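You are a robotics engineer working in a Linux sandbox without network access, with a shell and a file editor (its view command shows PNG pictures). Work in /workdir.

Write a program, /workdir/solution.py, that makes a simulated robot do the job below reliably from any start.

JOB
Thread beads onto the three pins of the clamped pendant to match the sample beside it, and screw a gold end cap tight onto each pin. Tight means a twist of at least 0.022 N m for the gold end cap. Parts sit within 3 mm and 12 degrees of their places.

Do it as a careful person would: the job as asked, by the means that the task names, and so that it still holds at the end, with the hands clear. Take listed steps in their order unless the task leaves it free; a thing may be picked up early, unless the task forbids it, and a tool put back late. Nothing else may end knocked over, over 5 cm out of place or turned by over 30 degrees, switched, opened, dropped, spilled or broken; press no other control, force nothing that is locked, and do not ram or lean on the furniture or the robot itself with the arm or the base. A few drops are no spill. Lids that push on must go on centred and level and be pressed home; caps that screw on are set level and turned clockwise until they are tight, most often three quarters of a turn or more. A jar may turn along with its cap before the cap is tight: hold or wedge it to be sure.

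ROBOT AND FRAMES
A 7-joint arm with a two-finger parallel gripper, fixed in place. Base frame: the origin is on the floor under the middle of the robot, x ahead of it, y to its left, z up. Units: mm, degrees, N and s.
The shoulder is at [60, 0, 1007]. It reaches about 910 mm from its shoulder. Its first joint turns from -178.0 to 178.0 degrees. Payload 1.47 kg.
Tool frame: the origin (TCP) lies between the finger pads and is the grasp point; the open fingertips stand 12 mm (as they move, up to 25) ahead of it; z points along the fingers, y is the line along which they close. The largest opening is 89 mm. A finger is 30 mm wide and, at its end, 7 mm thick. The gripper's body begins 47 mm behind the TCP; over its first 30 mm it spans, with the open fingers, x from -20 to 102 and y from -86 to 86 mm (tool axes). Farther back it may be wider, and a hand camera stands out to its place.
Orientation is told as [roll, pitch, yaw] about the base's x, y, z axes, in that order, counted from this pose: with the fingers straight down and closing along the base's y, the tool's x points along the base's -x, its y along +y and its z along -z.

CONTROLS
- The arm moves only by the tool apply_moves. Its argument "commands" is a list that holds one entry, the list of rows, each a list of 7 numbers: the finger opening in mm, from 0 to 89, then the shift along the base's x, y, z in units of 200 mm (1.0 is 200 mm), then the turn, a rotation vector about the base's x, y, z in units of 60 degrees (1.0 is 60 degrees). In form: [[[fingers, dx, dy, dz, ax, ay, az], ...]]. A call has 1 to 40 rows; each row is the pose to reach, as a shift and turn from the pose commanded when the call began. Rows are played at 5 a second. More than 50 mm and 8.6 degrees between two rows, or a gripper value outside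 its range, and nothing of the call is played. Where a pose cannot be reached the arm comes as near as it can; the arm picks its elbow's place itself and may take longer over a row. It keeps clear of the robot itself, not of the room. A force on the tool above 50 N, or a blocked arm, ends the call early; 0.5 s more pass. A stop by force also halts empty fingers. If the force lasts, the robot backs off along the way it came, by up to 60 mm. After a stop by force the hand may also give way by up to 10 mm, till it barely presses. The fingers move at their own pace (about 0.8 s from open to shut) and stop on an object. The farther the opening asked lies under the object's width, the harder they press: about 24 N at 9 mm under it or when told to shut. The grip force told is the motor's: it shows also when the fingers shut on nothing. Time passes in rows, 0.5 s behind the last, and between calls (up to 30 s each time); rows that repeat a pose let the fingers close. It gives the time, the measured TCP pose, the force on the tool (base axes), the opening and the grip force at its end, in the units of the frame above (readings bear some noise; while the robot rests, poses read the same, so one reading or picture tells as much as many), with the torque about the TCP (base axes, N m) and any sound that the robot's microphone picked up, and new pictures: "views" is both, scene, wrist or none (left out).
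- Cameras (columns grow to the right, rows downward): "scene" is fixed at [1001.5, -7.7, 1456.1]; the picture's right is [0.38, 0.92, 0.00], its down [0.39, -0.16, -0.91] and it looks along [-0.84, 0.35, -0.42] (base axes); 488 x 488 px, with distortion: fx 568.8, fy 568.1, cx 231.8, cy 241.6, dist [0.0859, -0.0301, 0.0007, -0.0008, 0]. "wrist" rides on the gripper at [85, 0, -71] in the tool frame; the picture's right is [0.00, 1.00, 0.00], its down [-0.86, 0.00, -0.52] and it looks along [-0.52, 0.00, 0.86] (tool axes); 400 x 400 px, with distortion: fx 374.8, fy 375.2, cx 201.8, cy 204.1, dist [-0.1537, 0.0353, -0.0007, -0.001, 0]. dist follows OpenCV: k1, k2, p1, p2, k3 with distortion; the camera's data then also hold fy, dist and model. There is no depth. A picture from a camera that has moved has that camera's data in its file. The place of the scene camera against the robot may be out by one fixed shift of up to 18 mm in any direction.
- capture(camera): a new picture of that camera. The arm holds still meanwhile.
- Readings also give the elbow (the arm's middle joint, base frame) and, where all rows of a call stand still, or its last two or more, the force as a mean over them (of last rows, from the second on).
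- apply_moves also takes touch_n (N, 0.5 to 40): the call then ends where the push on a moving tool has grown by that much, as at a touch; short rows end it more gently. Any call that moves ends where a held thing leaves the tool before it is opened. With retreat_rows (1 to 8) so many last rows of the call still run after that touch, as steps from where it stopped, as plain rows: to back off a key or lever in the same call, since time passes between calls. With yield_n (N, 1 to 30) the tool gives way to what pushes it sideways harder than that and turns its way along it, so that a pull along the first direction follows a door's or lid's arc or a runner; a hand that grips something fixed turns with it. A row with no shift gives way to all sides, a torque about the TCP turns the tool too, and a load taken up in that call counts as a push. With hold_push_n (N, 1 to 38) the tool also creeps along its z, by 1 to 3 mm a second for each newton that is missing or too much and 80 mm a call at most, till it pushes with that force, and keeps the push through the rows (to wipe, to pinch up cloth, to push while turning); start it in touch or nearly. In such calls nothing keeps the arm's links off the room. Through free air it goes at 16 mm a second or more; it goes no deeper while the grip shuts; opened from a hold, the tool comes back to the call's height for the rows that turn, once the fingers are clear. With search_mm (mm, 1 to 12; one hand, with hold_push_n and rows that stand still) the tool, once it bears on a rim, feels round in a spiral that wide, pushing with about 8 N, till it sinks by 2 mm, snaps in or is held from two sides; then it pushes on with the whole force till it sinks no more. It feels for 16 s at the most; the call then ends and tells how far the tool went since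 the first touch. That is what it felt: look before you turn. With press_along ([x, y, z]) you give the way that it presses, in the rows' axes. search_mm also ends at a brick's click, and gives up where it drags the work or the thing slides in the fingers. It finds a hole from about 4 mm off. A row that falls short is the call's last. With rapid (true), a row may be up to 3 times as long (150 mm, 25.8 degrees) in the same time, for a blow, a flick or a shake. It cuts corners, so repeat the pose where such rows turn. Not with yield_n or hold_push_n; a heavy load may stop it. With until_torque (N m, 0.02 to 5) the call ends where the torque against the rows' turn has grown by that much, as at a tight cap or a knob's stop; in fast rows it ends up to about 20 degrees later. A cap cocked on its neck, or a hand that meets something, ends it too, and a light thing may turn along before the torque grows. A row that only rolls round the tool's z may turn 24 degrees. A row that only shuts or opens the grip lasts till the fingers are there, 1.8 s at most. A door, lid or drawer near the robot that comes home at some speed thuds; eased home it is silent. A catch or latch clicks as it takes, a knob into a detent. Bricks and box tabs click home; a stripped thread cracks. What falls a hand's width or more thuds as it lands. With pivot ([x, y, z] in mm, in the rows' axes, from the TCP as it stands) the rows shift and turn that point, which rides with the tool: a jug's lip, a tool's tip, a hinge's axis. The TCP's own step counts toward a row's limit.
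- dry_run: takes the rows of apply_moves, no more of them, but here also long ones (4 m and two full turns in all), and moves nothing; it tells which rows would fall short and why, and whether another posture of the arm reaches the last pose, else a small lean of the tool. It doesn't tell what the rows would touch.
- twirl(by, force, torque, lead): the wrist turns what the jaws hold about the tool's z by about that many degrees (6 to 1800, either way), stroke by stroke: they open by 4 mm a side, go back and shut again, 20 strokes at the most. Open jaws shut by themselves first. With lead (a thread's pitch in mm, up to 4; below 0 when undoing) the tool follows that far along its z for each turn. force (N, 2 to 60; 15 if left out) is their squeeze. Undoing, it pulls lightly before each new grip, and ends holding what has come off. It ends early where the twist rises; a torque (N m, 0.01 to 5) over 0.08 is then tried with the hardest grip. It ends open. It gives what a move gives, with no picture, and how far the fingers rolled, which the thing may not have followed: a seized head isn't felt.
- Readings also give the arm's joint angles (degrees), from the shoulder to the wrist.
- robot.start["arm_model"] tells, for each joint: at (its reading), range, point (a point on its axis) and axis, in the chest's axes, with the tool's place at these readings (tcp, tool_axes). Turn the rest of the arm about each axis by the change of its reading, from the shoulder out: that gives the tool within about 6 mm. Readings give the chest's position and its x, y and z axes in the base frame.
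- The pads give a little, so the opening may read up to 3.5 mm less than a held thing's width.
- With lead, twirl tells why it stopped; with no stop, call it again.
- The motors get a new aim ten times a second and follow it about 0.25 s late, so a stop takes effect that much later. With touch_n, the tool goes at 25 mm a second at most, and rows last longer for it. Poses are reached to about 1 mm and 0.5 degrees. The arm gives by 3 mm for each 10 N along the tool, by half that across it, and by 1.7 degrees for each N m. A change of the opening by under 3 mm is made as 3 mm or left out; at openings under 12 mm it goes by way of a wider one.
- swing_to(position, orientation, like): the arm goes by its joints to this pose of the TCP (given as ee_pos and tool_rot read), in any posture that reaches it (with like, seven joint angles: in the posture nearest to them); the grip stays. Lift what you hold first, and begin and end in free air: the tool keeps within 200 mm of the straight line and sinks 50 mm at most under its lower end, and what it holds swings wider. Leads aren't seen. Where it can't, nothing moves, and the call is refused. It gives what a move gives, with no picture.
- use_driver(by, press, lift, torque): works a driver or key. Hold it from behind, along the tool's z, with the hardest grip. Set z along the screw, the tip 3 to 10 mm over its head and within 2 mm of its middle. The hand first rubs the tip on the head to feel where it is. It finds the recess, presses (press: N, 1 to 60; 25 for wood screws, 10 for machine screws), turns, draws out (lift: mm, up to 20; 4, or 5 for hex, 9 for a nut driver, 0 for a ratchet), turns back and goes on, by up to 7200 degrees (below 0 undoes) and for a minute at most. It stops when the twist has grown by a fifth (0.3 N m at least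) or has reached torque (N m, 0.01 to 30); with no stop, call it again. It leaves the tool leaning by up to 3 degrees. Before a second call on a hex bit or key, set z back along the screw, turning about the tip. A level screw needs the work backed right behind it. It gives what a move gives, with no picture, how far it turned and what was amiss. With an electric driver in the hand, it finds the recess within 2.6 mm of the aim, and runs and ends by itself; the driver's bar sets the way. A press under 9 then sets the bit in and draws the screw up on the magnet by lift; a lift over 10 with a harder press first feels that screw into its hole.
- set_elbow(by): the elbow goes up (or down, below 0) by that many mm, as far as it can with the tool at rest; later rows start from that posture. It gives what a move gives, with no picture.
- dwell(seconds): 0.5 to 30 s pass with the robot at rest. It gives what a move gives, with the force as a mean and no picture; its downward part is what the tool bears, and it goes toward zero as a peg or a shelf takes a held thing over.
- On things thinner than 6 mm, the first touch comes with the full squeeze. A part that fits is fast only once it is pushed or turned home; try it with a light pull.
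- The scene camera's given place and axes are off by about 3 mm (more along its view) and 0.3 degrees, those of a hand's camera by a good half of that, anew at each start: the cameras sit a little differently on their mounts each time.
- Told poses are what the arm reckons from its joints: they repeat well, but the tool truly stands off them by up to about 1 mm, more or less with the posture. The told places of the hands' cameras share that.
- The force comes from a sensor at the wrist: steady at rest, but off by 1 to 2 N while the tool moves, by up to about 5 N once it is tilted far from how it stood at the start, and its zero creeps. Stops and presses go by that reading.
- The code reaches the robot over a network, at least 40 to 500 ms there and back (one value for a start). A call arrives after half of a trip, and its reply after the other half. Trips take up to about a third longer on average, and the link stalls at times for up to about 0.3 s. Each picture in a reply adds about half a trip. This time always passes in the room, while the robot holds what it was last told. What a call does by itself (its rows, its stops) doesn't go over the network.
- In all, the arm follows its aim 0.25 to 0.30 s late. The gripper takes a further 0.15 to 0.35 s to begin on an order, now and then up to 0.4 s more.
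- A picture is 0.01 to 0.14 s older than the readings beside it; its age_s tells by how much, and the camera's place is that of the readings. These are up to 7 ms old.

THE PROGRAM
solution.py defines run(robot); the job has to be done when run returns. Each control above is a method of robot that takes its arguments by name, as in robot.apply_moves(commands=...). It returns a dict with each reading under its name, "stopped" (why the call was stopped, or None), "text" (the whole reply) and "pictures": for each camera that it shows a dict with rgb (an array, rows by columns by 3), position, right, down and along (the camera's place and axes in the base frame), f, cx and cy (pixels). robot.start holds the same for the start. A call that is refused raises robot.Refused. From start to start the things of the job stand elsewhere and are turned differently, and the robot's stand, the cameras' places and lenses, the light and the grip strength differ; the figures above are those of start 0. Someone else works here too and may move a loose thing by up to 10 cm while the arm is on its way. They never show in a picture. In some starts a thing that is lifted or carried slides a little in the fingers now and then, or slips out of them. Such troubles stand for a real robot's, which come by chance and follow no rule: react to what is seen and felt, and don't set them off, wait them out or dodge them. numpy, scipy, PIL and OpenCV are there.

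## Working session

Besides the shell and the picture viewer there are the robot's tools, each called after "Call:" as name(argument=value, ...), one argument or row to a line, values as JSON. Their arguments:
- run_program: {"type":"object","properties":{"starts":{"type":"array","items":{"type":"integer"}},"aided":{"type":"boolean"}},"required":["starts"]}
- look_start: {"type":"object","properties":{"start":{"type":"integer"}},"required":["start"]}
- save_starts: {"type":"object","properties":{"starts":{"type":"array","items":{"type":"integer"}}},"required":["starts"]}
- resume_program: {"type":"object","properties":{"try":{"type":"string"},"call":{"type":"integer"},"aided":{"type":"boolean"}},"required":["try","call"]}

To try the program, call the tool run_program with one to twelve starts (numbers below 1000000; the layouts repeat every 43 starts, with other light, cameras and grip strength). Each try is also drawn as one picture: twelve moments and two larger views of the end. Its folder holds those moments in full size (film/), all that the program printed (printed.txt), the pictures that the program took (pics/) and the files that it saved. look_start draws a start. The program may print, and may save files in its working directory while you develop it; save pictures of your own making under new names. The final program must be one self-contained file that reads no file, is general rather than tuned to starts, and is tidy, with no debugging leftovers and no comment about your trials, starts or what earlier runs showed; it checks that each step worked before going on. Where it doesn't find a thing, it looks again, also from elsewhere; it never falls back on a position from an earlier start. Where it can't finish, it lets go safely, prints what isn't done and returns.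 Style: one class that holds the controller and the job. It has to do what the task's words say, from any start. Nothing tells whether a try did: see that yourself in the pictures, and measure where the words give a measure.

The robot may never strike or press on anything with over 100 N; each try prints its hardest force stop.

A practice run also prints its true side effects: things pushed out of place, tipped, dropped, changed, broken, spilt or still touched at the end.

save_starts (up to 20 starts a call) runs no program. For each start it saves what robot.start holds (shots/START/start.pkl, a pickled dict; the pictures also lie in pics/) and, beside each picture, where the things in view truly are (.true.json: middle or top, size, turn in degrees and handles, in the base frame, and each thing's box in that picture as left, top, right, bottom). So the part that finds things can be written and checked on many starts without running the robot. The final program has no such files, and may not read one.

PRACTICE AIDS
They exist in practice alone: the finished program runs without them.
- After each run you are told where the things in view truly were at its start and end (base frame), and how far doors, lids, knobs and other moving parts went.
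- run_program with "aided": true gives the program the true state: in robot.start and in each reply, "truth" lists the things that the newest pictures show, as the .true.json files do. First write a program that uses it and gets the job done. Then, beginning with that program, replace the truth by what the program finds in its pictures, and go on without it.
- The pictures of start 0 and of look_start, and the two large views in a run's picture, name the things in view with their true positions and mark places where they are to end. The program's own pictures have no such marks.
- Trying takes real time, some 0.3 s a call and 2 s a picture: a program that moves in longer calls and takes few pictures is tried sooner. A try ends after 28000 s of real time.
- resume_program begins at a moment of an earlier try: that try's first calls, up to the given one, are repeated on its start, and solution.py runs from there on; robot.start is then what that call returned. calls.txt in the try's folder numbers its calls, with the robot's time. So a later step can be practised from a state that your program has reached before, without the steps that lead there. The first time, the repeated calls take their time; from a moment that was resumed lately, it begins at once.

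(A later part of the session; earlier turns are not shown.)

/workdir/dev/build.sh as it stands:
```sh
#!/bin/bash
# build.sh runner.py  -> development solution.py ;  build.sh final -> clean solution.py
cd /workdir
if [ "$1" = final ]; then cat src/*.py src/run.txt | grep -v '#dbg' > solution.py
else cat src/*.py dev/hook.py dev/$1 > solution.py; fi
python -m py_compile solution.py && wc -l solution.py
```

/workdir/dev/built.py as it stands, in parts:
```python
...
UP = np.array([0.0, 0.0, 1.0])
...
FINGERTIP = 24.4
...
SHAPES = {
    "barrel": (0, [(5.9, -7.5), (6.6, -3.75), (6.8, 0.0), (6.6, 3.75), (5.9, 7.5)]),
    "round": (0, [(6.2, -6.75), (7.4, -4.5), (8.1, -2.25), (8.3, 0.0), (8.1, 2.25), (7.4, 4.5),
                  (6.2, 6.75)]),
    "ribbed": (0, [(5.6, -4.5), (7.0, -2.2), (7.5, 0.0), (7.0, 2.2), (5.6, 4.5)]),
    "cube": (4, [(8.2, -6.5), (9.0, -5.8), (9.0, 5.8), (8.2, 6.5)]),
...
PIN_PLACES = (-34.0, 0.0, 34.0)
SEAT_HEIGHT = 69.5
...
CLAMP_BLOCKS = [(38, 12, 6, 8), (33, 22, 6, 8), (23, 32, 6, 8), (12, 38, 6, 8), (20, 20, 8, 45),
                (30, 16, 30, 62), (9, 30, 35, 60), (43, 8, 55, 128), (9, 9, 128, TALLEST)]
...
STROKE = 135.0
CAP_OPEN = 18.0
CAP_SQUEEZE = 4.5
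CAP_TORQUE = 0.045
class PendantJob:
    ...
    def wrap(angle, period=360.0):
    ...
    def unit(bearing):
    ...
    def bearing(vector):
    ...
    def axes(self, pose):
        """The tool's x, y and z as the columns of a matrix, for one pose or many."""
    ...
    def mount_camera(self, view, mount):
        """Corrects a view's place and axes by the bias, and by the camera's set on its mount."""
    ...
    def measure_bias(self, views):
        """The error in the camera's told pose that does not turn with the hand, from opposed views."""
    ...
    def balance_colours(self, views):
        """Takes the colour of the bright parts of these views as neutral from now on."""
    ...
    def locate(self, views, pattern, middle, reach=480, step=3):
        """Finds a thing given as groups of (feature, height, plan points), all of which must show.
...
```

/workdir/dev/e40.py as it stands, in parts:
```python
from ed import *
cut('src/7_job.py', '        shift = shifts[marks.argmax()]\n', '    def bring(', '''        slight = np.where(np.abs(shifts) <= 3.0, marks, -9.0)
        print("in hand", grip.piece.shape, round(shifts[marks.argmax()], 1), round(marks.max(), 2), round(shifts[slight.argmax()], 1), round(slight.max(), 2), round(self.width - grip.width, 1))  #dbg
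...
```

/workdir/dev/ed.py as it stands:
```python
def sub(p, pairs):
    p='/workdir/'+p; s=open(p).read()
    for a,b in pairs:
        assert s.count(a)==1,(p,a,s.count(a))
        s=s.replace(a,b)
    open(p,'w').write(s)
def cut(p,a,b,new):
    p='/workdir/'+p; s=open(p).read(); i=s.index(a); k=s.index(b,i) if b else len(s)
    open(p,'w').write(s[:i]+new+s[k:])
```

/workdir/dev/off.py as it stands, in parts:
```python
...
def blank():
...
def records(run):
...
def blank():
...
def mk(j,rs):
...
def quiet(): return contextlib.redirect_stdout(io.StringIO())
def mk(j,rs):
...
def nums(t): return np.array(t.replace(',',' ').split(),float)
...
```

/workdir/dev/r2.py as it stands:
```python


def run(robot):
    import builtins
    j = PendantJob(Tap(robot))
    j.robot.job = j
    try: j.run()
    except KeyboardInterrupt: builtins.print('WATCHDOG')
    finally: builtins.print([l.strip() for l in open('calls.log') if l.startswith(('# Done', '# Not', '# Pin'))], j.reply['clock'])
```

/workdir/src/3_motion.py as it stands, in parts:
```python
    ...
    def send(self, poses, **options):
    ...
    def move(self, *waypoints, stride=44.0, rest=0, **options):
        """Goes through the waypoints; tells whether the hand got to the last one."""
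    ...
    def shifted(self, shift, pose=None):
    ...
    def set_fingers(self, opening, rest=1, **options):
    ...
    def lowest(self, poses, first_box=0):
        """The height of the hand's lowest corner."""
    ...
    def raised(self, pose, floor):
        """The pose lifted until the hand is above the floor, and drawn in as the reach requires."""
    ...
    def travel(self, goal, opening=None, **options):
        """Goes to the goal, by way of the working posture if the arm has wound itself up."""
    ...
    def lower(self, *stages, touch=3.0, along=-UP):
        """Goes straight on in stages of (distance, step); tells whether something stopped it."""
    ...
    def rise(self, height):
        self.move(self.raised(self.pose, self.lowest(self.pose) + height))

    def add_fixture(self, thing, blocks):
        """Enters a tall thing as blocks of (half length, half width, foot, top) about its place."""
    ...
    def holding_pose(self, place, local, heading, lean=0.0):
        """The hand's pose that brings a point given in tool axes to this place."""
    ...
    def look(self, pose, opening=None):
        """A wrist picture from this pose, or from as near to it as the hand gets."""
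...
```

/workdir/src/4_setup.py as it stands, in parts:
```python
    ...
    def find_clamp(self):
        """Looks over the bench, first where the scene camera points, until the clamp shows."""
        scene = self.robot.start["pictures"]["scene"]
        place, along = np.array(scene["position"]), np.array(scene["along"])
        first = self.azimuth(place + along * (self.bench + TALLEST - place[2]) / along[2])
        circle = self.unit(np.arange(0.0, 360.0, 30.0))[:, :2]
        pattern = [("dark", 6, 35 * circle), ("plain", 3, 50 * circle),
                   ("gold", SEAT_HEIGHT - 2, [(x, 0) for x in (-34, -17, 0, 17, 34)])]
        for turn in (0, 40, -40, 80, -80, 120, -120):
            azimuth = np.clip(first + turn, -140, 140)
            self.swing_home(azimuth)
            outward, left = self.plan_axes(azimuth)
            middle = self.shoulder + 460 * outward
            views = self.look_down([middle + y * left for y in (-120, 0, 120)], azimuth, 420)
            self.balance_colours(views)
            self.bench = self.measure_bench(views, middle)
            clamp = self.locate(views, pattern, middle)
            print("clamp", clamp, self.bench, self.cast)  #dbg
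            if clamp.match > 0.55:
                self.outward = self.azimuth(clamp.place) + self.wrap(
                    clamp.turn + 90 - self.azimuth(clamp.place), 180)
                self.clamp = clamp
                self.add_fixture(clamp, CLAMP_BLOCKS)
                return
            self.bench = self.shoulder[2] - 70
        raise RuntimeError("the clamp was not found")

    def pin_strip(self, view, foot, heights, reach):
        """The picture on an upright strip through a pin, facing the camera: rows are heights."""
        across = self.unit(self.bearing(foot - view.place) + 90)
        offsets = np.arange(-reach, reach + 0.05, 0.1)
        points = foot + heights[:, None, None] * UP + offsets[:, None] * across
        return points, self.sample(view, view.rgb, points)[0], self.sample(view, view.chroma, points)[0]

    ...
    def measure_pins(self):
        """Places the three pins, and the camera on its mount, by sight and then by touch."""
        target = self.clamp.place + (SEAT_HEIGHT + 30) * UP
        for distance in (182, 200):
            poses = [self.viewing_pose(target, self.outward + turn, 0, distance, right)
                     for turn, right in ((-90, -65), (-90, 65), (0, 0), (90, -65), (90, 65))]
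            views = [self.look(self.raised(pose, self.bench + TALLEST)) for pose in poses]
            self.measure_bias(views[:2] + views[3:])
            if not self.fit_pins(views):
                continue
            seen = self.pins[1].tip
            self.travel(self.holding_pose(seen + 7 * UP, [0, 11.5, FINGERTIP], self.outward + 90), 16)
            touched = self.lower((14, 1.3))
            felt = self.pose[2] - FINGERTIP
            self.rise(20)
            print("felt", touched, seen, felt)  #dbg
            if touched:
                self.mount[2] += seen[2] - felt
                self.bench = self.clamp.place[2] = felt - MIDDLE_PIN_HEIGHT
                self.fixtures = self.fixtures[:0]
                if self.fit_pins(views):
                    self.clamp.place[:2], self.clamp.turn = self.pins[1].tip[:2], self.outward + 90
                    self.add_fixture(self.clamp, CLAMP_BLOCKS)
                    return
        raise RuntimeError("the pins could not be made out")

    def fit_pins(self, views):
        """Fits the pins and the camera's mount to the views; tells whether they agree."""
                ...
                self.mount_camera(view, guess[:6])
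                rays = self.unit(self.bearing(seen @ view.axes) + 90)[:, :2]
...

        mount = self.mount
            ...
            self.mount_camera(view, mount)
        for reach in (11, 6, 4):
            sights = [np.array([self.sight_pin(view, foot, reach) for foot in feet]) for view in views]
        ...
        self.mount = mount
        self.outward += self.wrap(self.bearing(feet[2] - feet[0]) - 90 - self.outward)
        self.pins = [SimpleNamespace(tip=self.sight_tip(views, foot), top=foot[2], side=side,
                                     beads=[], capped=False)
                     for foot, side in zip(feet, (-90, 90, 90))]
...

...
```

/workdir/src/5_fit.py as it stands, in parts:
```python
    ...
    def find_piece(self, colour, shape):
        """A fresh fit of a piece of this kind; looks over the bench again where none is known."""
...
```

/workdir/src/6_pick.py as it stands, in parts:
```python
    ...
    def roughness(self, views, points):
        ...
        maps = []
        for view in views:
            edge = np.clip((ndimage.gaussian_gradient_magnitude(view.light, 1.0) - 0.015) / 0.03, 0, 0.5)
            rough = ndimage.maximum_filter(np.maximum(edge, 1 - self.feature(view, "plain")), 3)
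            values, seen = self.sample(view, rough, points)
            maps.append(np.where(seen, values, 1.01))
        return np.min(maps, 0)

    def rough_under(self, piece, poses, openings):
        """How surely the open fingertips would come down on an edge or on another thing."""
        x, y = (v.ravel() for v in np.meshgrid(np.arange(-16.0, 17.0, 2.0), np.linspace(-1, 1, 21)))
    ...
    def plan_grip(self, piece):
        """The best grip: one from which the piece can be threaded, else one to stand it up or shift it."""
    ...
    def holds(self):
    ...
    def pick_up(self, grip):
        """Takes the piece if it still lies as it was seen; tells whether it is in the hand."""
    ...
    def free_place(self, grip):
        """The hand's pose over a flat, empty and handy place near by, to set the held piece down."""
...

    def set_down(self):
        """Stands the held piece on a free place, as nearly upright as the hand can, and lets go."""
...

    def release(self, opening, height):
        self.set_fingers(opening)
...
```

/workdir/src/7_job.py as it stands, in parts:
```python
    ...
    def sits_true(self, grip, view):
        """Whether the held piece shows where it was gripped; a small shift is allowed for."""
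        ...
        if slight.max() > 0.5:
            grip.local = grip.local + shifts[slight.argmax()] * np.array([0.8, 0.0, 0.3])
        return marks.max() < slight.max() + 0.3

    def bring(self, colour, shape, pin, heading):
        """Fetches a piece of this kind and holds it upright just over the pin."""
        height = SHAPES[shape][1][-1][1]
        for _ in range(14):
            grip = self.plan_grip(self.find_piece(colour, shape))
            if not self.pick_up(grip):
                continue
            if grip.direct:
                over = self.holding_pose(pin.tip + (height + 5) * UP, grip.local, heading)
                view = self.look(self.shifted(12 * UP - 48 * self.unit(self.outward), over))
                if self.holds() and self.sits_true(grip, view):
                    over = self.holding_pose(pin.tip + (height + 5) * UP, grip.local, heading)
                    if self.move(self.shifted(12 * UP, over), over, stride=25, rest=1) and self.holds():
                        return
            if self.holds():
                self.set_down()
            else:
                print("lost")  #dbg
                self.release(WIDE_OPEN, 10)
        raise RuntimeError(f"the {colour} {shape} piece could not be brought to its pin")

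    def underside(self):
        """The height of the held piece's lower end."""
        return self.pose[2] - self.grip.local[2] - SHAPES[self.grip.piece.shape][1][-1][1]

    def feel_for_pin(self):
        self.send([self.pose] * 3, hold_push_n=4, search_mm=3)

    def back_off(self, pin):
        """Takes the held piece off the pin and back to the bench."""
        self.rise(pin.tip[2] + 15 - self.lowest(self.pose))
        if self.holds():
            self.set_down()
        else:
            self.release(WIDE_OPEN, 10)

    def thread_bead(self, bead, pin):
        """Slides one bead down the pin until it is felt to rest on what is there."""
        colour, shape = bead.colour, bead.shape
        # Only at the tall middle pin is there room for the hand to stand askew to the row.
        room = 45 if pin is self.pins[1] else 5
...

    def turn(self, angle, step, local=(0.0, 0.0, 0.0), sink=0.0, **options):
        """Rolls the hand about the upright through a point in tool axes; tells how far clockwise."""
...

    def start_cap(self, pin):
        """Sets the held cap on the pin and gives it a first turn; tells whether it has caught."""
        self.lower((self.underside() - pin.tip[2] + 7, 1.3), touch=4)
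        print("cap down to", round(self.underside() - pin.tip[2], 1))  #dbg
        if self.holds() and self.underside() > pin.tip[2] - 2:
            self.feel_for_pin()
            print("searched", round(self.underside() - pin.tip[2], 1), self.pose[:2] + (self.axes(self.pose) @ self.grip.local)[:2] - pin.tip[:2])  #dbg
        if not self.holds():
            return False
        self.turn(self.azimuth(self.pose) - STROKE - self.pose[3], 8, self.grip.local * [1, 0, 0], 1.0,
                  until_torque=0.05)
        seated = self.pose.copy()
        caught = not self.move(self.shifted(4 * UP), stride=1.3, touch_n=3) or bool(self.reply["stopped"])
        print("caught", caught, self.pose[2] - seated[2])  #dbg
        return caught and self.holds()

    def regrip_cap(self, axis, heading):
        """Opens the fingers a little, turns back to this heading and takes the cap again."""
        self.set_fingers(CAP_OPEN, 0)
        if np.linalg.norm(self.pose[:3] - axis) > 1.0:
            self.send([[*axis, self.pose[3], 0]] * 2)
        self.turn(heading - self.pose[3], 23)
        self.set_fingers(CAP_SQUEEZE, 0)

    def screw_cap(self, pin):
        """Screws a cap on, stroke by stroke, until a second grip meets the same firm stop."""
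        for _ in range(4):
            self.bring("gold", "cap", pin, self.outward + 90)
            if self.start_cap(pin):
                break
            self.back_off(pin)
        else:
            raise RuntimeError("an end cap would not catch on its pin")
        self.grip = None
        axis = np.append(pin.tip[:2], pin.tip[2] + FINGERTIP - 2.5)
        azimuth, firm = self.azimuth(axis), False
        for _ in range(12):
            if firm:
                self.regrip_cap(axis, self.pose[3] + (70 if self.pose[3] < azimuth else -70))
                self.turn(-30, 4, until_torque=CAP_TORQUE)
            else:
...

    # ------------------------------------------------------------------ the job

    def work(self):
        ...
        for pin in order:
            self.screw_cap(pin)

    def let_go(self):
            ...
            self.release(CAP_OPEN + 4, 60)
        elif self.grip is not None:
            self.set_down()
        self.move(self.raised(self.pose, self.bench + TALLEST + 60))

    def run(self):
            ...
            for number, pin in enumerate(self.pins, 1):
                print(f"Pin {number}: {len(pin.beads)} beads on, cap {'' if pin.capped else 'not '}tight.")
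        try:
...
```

View /workdir/view/m.png

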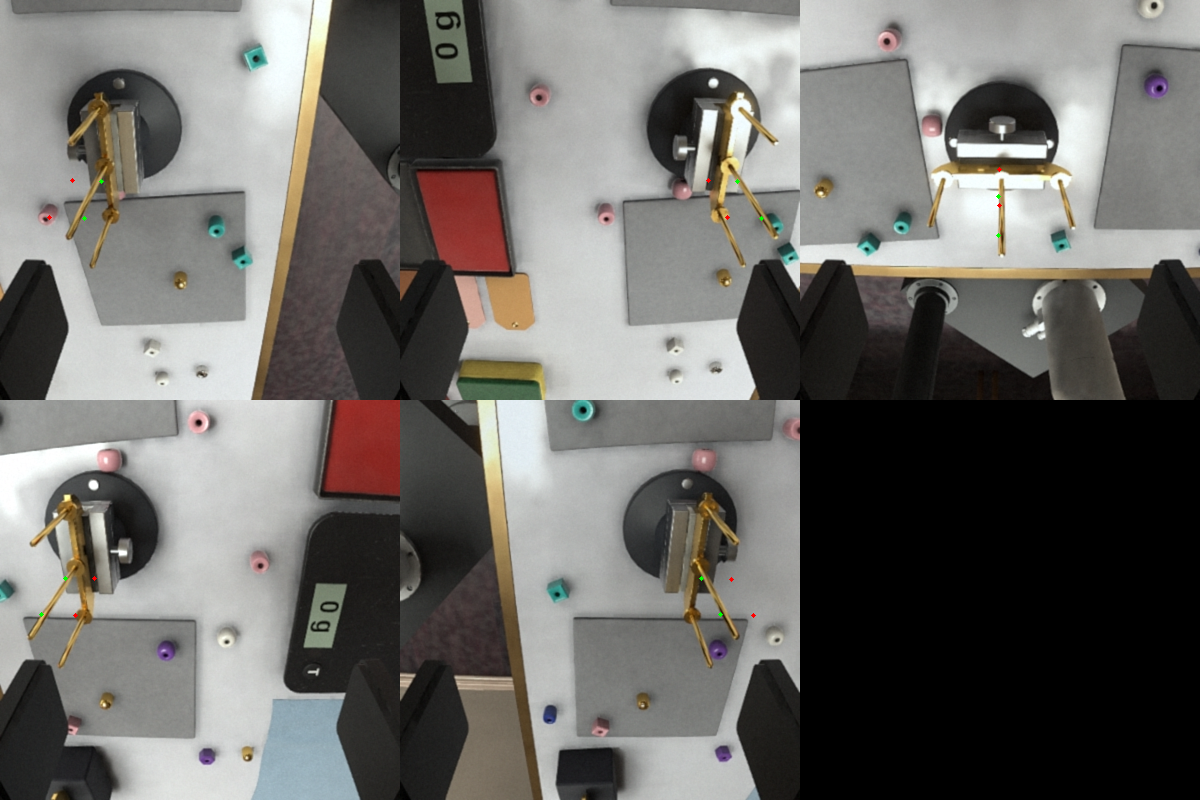

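```bash
cd /workdir/dev && cat > e41.py <<'EOF'
from ed import *
sub('src/4_setup.py', [('''                self.outward = self.azimuth(clamp.place) + self.wrap(
                    clamp.turn + 90 - self.azimuth(clamp.place), 180)
                self.clamp = clamp
                self.add_fixture(clamp, CLAMP_BLOCKS)
                return
''','''                self.enter_clamp(clamp)
                return
'''),
('''    def pin_strip(''','''    def enter_clamp(self, clamp):
        """Notes where the clamp stands, and the bearing across its pins that leads away from the robot."""
        azimuth = self.azimuth(clamp.place)
        self.clamp, self.outward = clamp, azimuth + self.wrap(clamp.turn + 90 - azimuth, 180)
        self.fixtures = self.fixtures[:0]
        self.add_fixture(clamp, CLAMP_BLOCKS)

    def pin_strip('''),
('''        target = self.clamp.place + (SEAT_HEIGHT + 30) * UP
        for distance in (182, 200):
''','''        pattern = [("gold", SEAT_HEIGHT + up, [(x, 0)]) for x in PIN_PLACES for up in (12, 22, 32)]
        for distance in (182, 200):
            target = self.clamp.place + (SEAT_HEIGHT + 30) * UP
'''),
('''            if not self.fit_pins(views):
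                continue
''','''            for view in views:
                self.mount_camera(view, self.mount)
            row = self.locate(views, pattern, self.clamp.place, reach=65, step=1)
            print("row", row)  #dbg
            if row.match > 0.15:
                self.enter_clamp(row)
            if not self.fit_pins(views):
                continue
'''),
('''                self.fixtures = self.fixtures[:0]
                if self.fit_pins(views):
                    self.clamp.place[:2], self.clamp.turn = self.pins[1].tip[:2], self.outward + 90
                    self.add_fixture(self.clamp, CLAMP_BLOCKS)
                    return
''','''                if self.fit_pins(views):
                    return
'''),
('''        for reach in (11, 6, 4):''','''        for reach in (8, 6, 4):'''),
('''        self.outward += self.wrap(self.bearing(feet[2] - feet[0]) - 90 - self.outward)
''','''        self.enter_clamp(SimpleNamespace(place=feet[1] - SEAT_HEIGHT * UP,
                                         turn=self.bearing(feet[2] - feet[0])))
'''),
])
sub('src/5_fit.py', [('''        self.fixtures = self.fixtures[:0]
        self.add_fixture(self.clamp, CLAMP_BLOCKS)
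''','''        self.enter_clamp(self.clamp)
''')])
sub('src/7_job.py', [('np.array([0.8, 0.0, 0.3])','np.array([0.5, 0.0, 0.2])')])
cut('src/7_job.py', '    def bring(', '    def turn(', '''    def bring(self, colour, shape, pin, heading):
        """Fetches a piece of this kind and takes it upright to just over the pin."""
        place = pin.tip + (SHAPES[shape][1][-1][1] + 5) * UP
        for _ in range(14):
            grip = self.plan_grip(self.find_piece(colour, shape))
            if not self.pick_up(grip):
                continue
            if grip.direct:
                view = self.look(self.holding_pose(place + 12 * UP - 48 * self.unit(self.outward),
                                                   grip.local, heading))
                if self.holds() and self.sits_true(grip, view):
                    over = self.holding_pose(place, grip.local, heading)
                    if self.move(self.shifted(12 * UP, over), over, stride=25, rest=1) or not self.holds():
                        return
            self.put_back()
        raise RuntimeError(f"the {colour} {shape} piece could not be brought to its pin")

    def underside(self):
        """The height of the held piece's lower end."""
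        return self.pose[2] - self.grip.local[2] - SHAPES[self.grip.piece.shape][1][-1][1]

    def feel_for_pin(self):
        self.send([self.pose] * 3, hold_push_n=4, search_mm=3)

    def leave_pin(self, pin, opening):
        self.release(opening, pin.tip[2] + 15 - self.lowest(self.pose))

    def feel_stack(self, pin):
        """The height at which two fingertips astride the pin meet what is on it."""
        self.travel(self.holding_pose(pin.tip + 18 * UP, [0, 0, FINGERTIP], self.outward + pin.side), 8)
        self.lower((self.lowest(self.pose) - pin.top, 2.5))
        top = self.lowest(self.pose)
        print("stack", round(top - pin.top, 1), round(top - pin.tip[2], 1))  #dbg
        self.leave_pin(pin, self.opening)
        return top

    def slide_on(self, pin):
        """Lowers the held bead over the pin, feeling for the bore where it catches."""
        for _ in range(3):
            entry = max(self.underside() - pin.tip[2] + 7, 0)
            self.lower((entry, 2), (self.underside() - pin.top - entry - 5, 4.5), (9, 2), touch=5)
            print("down to", round(self.underside() - pin.tip[2], 1), round(self.underside() - pin.top, 1), self.width)  #dbg
            if not self.holds() or self.underside() < pin.top + 4:
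                return
            self.feel_for_pin()
            print("searched", round(self.underside() - pin.tip[2], 1), self.pose[:2] + (self.axes(self.pose) @ self.grip.local)[:2] - pin.tip[:2])  #dbg
            if not self.holds():
                return

    def thread_bead(self, bead, pin):
        """Threads one bead, and makes sure by touch that it rests on what was there before."""
        length = 2 * SHAPES[bead.shape][1][-1][1] + 0.2
        # Only at the tall middle pin is there room for the hand to stand askew to the row.
        room = 45 if pin is self.pins[1] else 5
        heading = self.outward + pin.side + np.clip(bead.spin, -room, room)
        for _ in range(5):
            self.bring(bead.colour, bead.shape, pin, heading)
            if self.holds():
                self.slide_on(pin)
            if self.holds() and self.underside() > pin.tip[2] - 9:
                self.rise(pin.tip[2] + 15 - self.lowest(self.pose))
                if self.holds():
                    self.put_back()
                    continue
            seated = self.holds() and abs(self.underside() - pin.top) < 3
            self.leave_pin(pin, max(self.width + 7, 20))
            if seated or self.feel_stack(pin) > pin.top + length / 2:
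                pin.top += length
                pin.beads += 1
                return
        raise RuntimeError(f"the {bead.colour} {bead.shape} bead would not go onto its pin")

''')
cut('src/7_job.py', '    def start_cap(', '    # ------------------------------------------------------------------ the job', '''    def start_cap(self, pin):
        """Sets the held cap on the pin and gives it a first turn; tells whether it stays at a pull."""
        self.lower((self.underside() - pin.tip[2] + 7, 1.3), touch=4)
        print("cap down to", round(self.underside() - pin.tip[2], 1))  #dbg
        if self.holds() and self.underside() > pin.tip[2] - 2:
            self.feel_for_pin()
            print("searched", round(self.underside() - pin.tip[2], 1), self.pose[:2] + (self.axes(self.pose) @ self.grip.local)[:2] - pin.tip[:2])  #dbg
        if not self.holds() or self.underside() > pin.tip[2] + 2:
            return False
        self.turn(self.azimuth(self.pose) - STROKE - self.pose[3], 8, self.grip.local * [1, 0, 0],
                  sink=1.0, until_torque=2 * CAP_TORQUE)
        seated = self.pose[2]
        self.lower((9, 1.3), along=UP)
        print("caught", self.pose[2] - seated, self.reply["stopped"])  #dbg
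        return self.holds() and self.pose[2] < seated + 2.5

    def place_cap(self, pin):
        """Gets a cap onto the pin, ready to be screwed down."""
        for _ in range(4):
            self.bring("gold", "cap", pin, self.outward + 90)
            if self.holds() and self.start_cap(pin):
                self.grip = None
                return
            if self.holds():
                self.rise(pin.tip[2] + 15 - self.lowest(self.pose))
            if self.holds():
                self.put_back()
                continue
            self.leave_pin(pin, CAP_OPEN)
            if self.feel_stack(pin) > pin.tip[2] + 3:
                self.move(self.pose, self.holding_pose(pin.tip + 18 * UP, [0, 0, FINGERTIP], self.pose[3]))
                self.set_fingers(CAP_OPEN)
                self.lower((20.5, 3))
                return
        raise RuntimeError("an end cap would not catch on its pin")

    def regrip_cap(self, pin, heading, squeeze):
        """Opens the fingers a little, turns back to this heading and takes the cap again."""
        place = pin.tip + (FINGERTIP - 2.5) * UP
        self.set_fingers(CAP_OPEN, 0)
        if np.linalg.norm(self.pose[:3] - place) > 1.0:
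            self.send([[*place, self.pose[3], 0]] * 2)
        self.turn(heading - self.pose[3], 23)
        self.set_fingers(squeeze, 0)

    def tighten_cap(self, pin):
        """Screws the cap down in strokes, until three further grips all meet the same firm stop."""
        azimuth, stops, turned = self.azimuth(pin.tip), 0, 0.0
        for _ in range(30):
            squeeze = CAP_SQUEEZE if turned < 1400 else 0
            if stops:
                self.regrip_cap(pin, self.pose[3] + (45 if self.pose[3] < azimuth else -45), squeeze)
                turned += self.turn(-24, 4, until_torque=CAP_TORQUE)
            else:
                self.regrip_cap(pin, azimuth + STROKE, squeeze)
                turned += self.turn(-2 * STROKE, 20, until_torque=CAP_TORQUE)
            stops = stops + 1 if self.reply["stopped"] else 0
            print("stroke", stops, round(turned), self.pose, self.reply["wrist_torque"], self.reply["gripper_force"], self.width)  #dbg
            pin.capped = stops > 3 and self.holds()
            if pin.capped or not self.holds():
                break
        self.leave_pin(pin, CAP_OPEN)
        if not pin.capped:
            raise RuntimeError("an end cap did not come tight")

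''')
sub('src/7_job.py', [('''            self.screw_cap(pin)
''','''            self.place_cap(pin)
            self.tighten_cap(pin)
'''),('{len(pin.beads)}','{pin.beads}'),
('''                self.move(self.pose, self.holding_pose(pin.tip + 18 * UP, [0, 0, FINGERTIP], self.pose[3]))
                self.set_fingers(CAP_OPEN)
                self.lower((20.5, 3))
''','''                self.set_fingers(CAP_OPEN)
                self.lower((self.lowest(self.pose) - pin.tip[2] + 2.5, 3))
'''),
('''        elif self.grip is not None:
            self.set_down()
''','''        elif self.grip is not None:
            self.put_back()
''')])
sub('src/4_setup.py', [('beads=[], capped=False','beads=0, capped=False')])
cut('src/6_pick.py','    def set_down(','    def release(','''    def put_back(self):
        """Stands the held piece on a free place, as nearly upright as the hand can, and lets go."""
        grip = self.grip
        if self.holds():
            pose = self.free_place(grip)
            self.travel(self.shifted(18 * UP, pose))
        if self.holds():
            self.lower((self.pose[2] - pose[2] - 8, 4), (18, 1.6))
            place = self.pose[:3] + self.axes(self.pose) @ grip.local
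            print("set down", place, self.lowest(self.pose) - self.bench)  #dbg
            self.spots.append(SimpleNamespace(place=place, colour=grip.piece.spot.colour, strength=1.0,
                                              shape=grip.piece.shape, tried=[]))
        else: print("lost", self.pose)  #dbg
        self.release(grip.opening, 25)

''')
sub('src/3_motion.py', [('''        self.move(self.raised(self.pose, self.lowest(self.pose) + height))
''','''        self.move(self.raised(self.pose, self.lowest(self.pose) + height))
''')])
EOF
python e41.py && grep -n 'set_down\|back_off\|screw_cap' ../src/*; cat > t31.py <<'EOF'
from off import *
for run in sys.argv[1:]:
    rs=records(run); j=blank(); log=open(run+'/calls.log').read(); j.fixed=True
    m=re.search(r'# clamp namespace\(match=\S+ turn=np.float64\((.*?)\), place=array\(\[(.*?)\]',log)
    j.enter_clamp(SimpleNamespace(turn=float(m[1]),place=nums(m[2]))); j.bench=j.clamp.place[2]
    j.balance_colours(mk(j,[r for r in rs if 'find_clamp' in r['tag']][:3]))
    V=mk(j,[r for r in rs if 'measure_pins' in r['tag']][:5])
    if len(V)<5: continue
    with quiet(): j.measure_bias(V[:2]+V[3:])
    for v in V: j.mount_camera(v,j.mount)
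    pattern = [("gold", SEAT_HEIGHT + up, [(x, 0)]) for x in PIN_PLACES for up in (12, 22, 32)]
    row=j.locate(V,pattern,j.clamp.place,reach=65,step=1); first=j.clamp.place.copy(); j.enter_clamp(row)
    with quiet(): ok=j.fit_pins(V)
    print(run[-12:],round(float(row.match),2),ok,'first off',first[:2]-j.clamp.place[:2],'row off',row.place[:2]-j.clamp.place[:2],round(j.wrap(row.turn-j.clamp.turn,180),1),'bench',j.bench,[round(p.tip[2],1) for p in j.pins] if ok else '')
EOF
python t31.py $(ls -d ../runs/01[4-9]_* ../runs/020_*)
```

```text
Traceback (most recent call last):
  File "/workdir/dev/t31.py", line 3, in <module>
    rs=records(run); j=blank(); log=open(run+'/calls.log').read(); j.fixed=True
  File "/workdir/dev/off.py", line 27, in records
    f=open(run+'/views.pkl','rb'); out=[]
FileNotFoundError: [Errno 2] No such file or directory: '../runs/014_start11/views.pkl'
```

```bash
cd /workdir/dev; python t31.py $(for d in ../runs/01[4-9]_* ../runs/020_*; do [ -f $d/views.pkl ] && echo $d; done)
```

```text
/015_start21 0.75 False first off [ 0. -5.] row off [0. 0.] 0.0 bench 940.0 
s/016_start2 0.78 True first off [2.99 6.04] row off [-0.01  1.04] 1.1 bench 947.9 [np.float64(1058.4), np.float64(1079.4), np.float64(1058.6)]
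/016_start21 0.69 True first off [ 2.53 -4.35] row off [2.53 0.65] 1.1 bench 940.0 [np.float64(1056.0), np.float64(1074.2), np.float64(1056.8)]
/016_start39 0.75 True first off [1.22 1.97] row off [-1.78 -0.03] 1.4 bench 944.0 [np.float64(1058.5), np.float64(1079.0), np.float64(1057.5)]
/016_start40 0.72 True first off [5.72 2.17] row off [-0.28  1.17] -1.6 bench 951.9 [np.float64(1062.6), np.float64(1083.2), np.float64(1061.6)]
s/017_start0 0.64 True first off [-1.04  5.47] row off [-1.04  0.47] -3.0 bench 947.0 [np.float64(1059.0), np.float64(1081.0), np.float64(1060.0)]
s/017_start2 0.72 True first off [5.72 6.18] row off [-0.28  0.18] 1.0 bench 947.9 [np.float64(1058.4), np.float64(1079.6), np.float64(1058.6)]
/017_start40 0.59 True first off [5.83 2.43] row off [-1.17  1.43] -1.8 bench 951.9 [np.float64(1062.9), np.float64(1083.9), np.float64(1062.6)]
s/017_start5 0.83 True first off [-2.96  1.07] row off [0.04 0.07] 1.0 bench 945.3 [np.float64(1059.3), np.float64(1080.3), np.float64(1059.0)]
s/018_start0 0.66 True first off [-1.2   5.41] row off [-0.2   0.41] -2.9 bench 947.0 [np.float64(1059.2), np.float64(1081.0), np.float64(1059.8)]
s/018_start2 0.72 True first off [2.74 6.27] row off [-0.26  0.27] 0.9 bench 949.9 [np.float64(1058.2), np.float64(1080.4), np.float64(1058.4)]
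/018_start40 0.6 True first off [5.51 2.3 ] row off [-0.49  1.3 ] -1.8 bench 950.9 [np.float64(1062.6), np.float64(1083.6), np.float64(1062.6)]
s/018_start5 0.82 True first off [-2.96  1.08] row off [0.04 0.08] 1.0 bench 945.3 [np.float64(1059.0), np.float64(1080.3), np.float64(1059.6)]
s/019_start0 0.65 True first off [-1.04  5.55] row off [-1.04  0.55] 1.1 bench 948.0 [np.float64(1059.2), np.float64(1081.0), np.float64(1060.0)]
s/019_start2 0.71 True first off [2.58 6.15] row off [-0.42  0.15] 1.0 bench 947.9 [np.float64(1057.6), np.float64(1080.2), np.float64(1058.9)]
/019_start40 0.59 True first off [5.87 2.42] row off [-1.13  1.42] -1.8 bench 951.9 [np.float64(1063.2), np.float64(1083.9), np.float64(1062.4)]
s/019_start5 0.83 True first off [-2.9   1.15] row off [0.1  0.15] 1.0 bench 945.3 [np.float64(1059.0), np.float64(1080.3), np.float64(1059.6)]
s/020_start0 0.64 True first off [-1.06  5.47] row off [-1.06  0.47] -2.9 bench 948.0 [np.float64(1059.5), np.float64(1081.0), np.float64(1059.8)]
s/020_start2 0.72 True first off [5.69 6.03] row off [-0.31  0.03] 1.0 bench 947.9 [np.float64(1058.6), np.float64(1079.4), np.float64(1058.6)]
/020_start40 0.6 True first off [5.72 2.14] row off [-1.28  1.14] -1.8 bench 950.9 [np.float64(1062.6), np.float64(1083.6), np.float64(1062.4)]
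s/020_start5 0.82 True first off [-3.05  0.94] row off [-0.05 -0.06] 1.1 bench 945.3 [np.float64(1059.0), np.float64(1080.6), np.float64(1059.6)]
```

```bash
cd /workdir; dev/build.sh r2.py
```

```text
1456 solution.py
```

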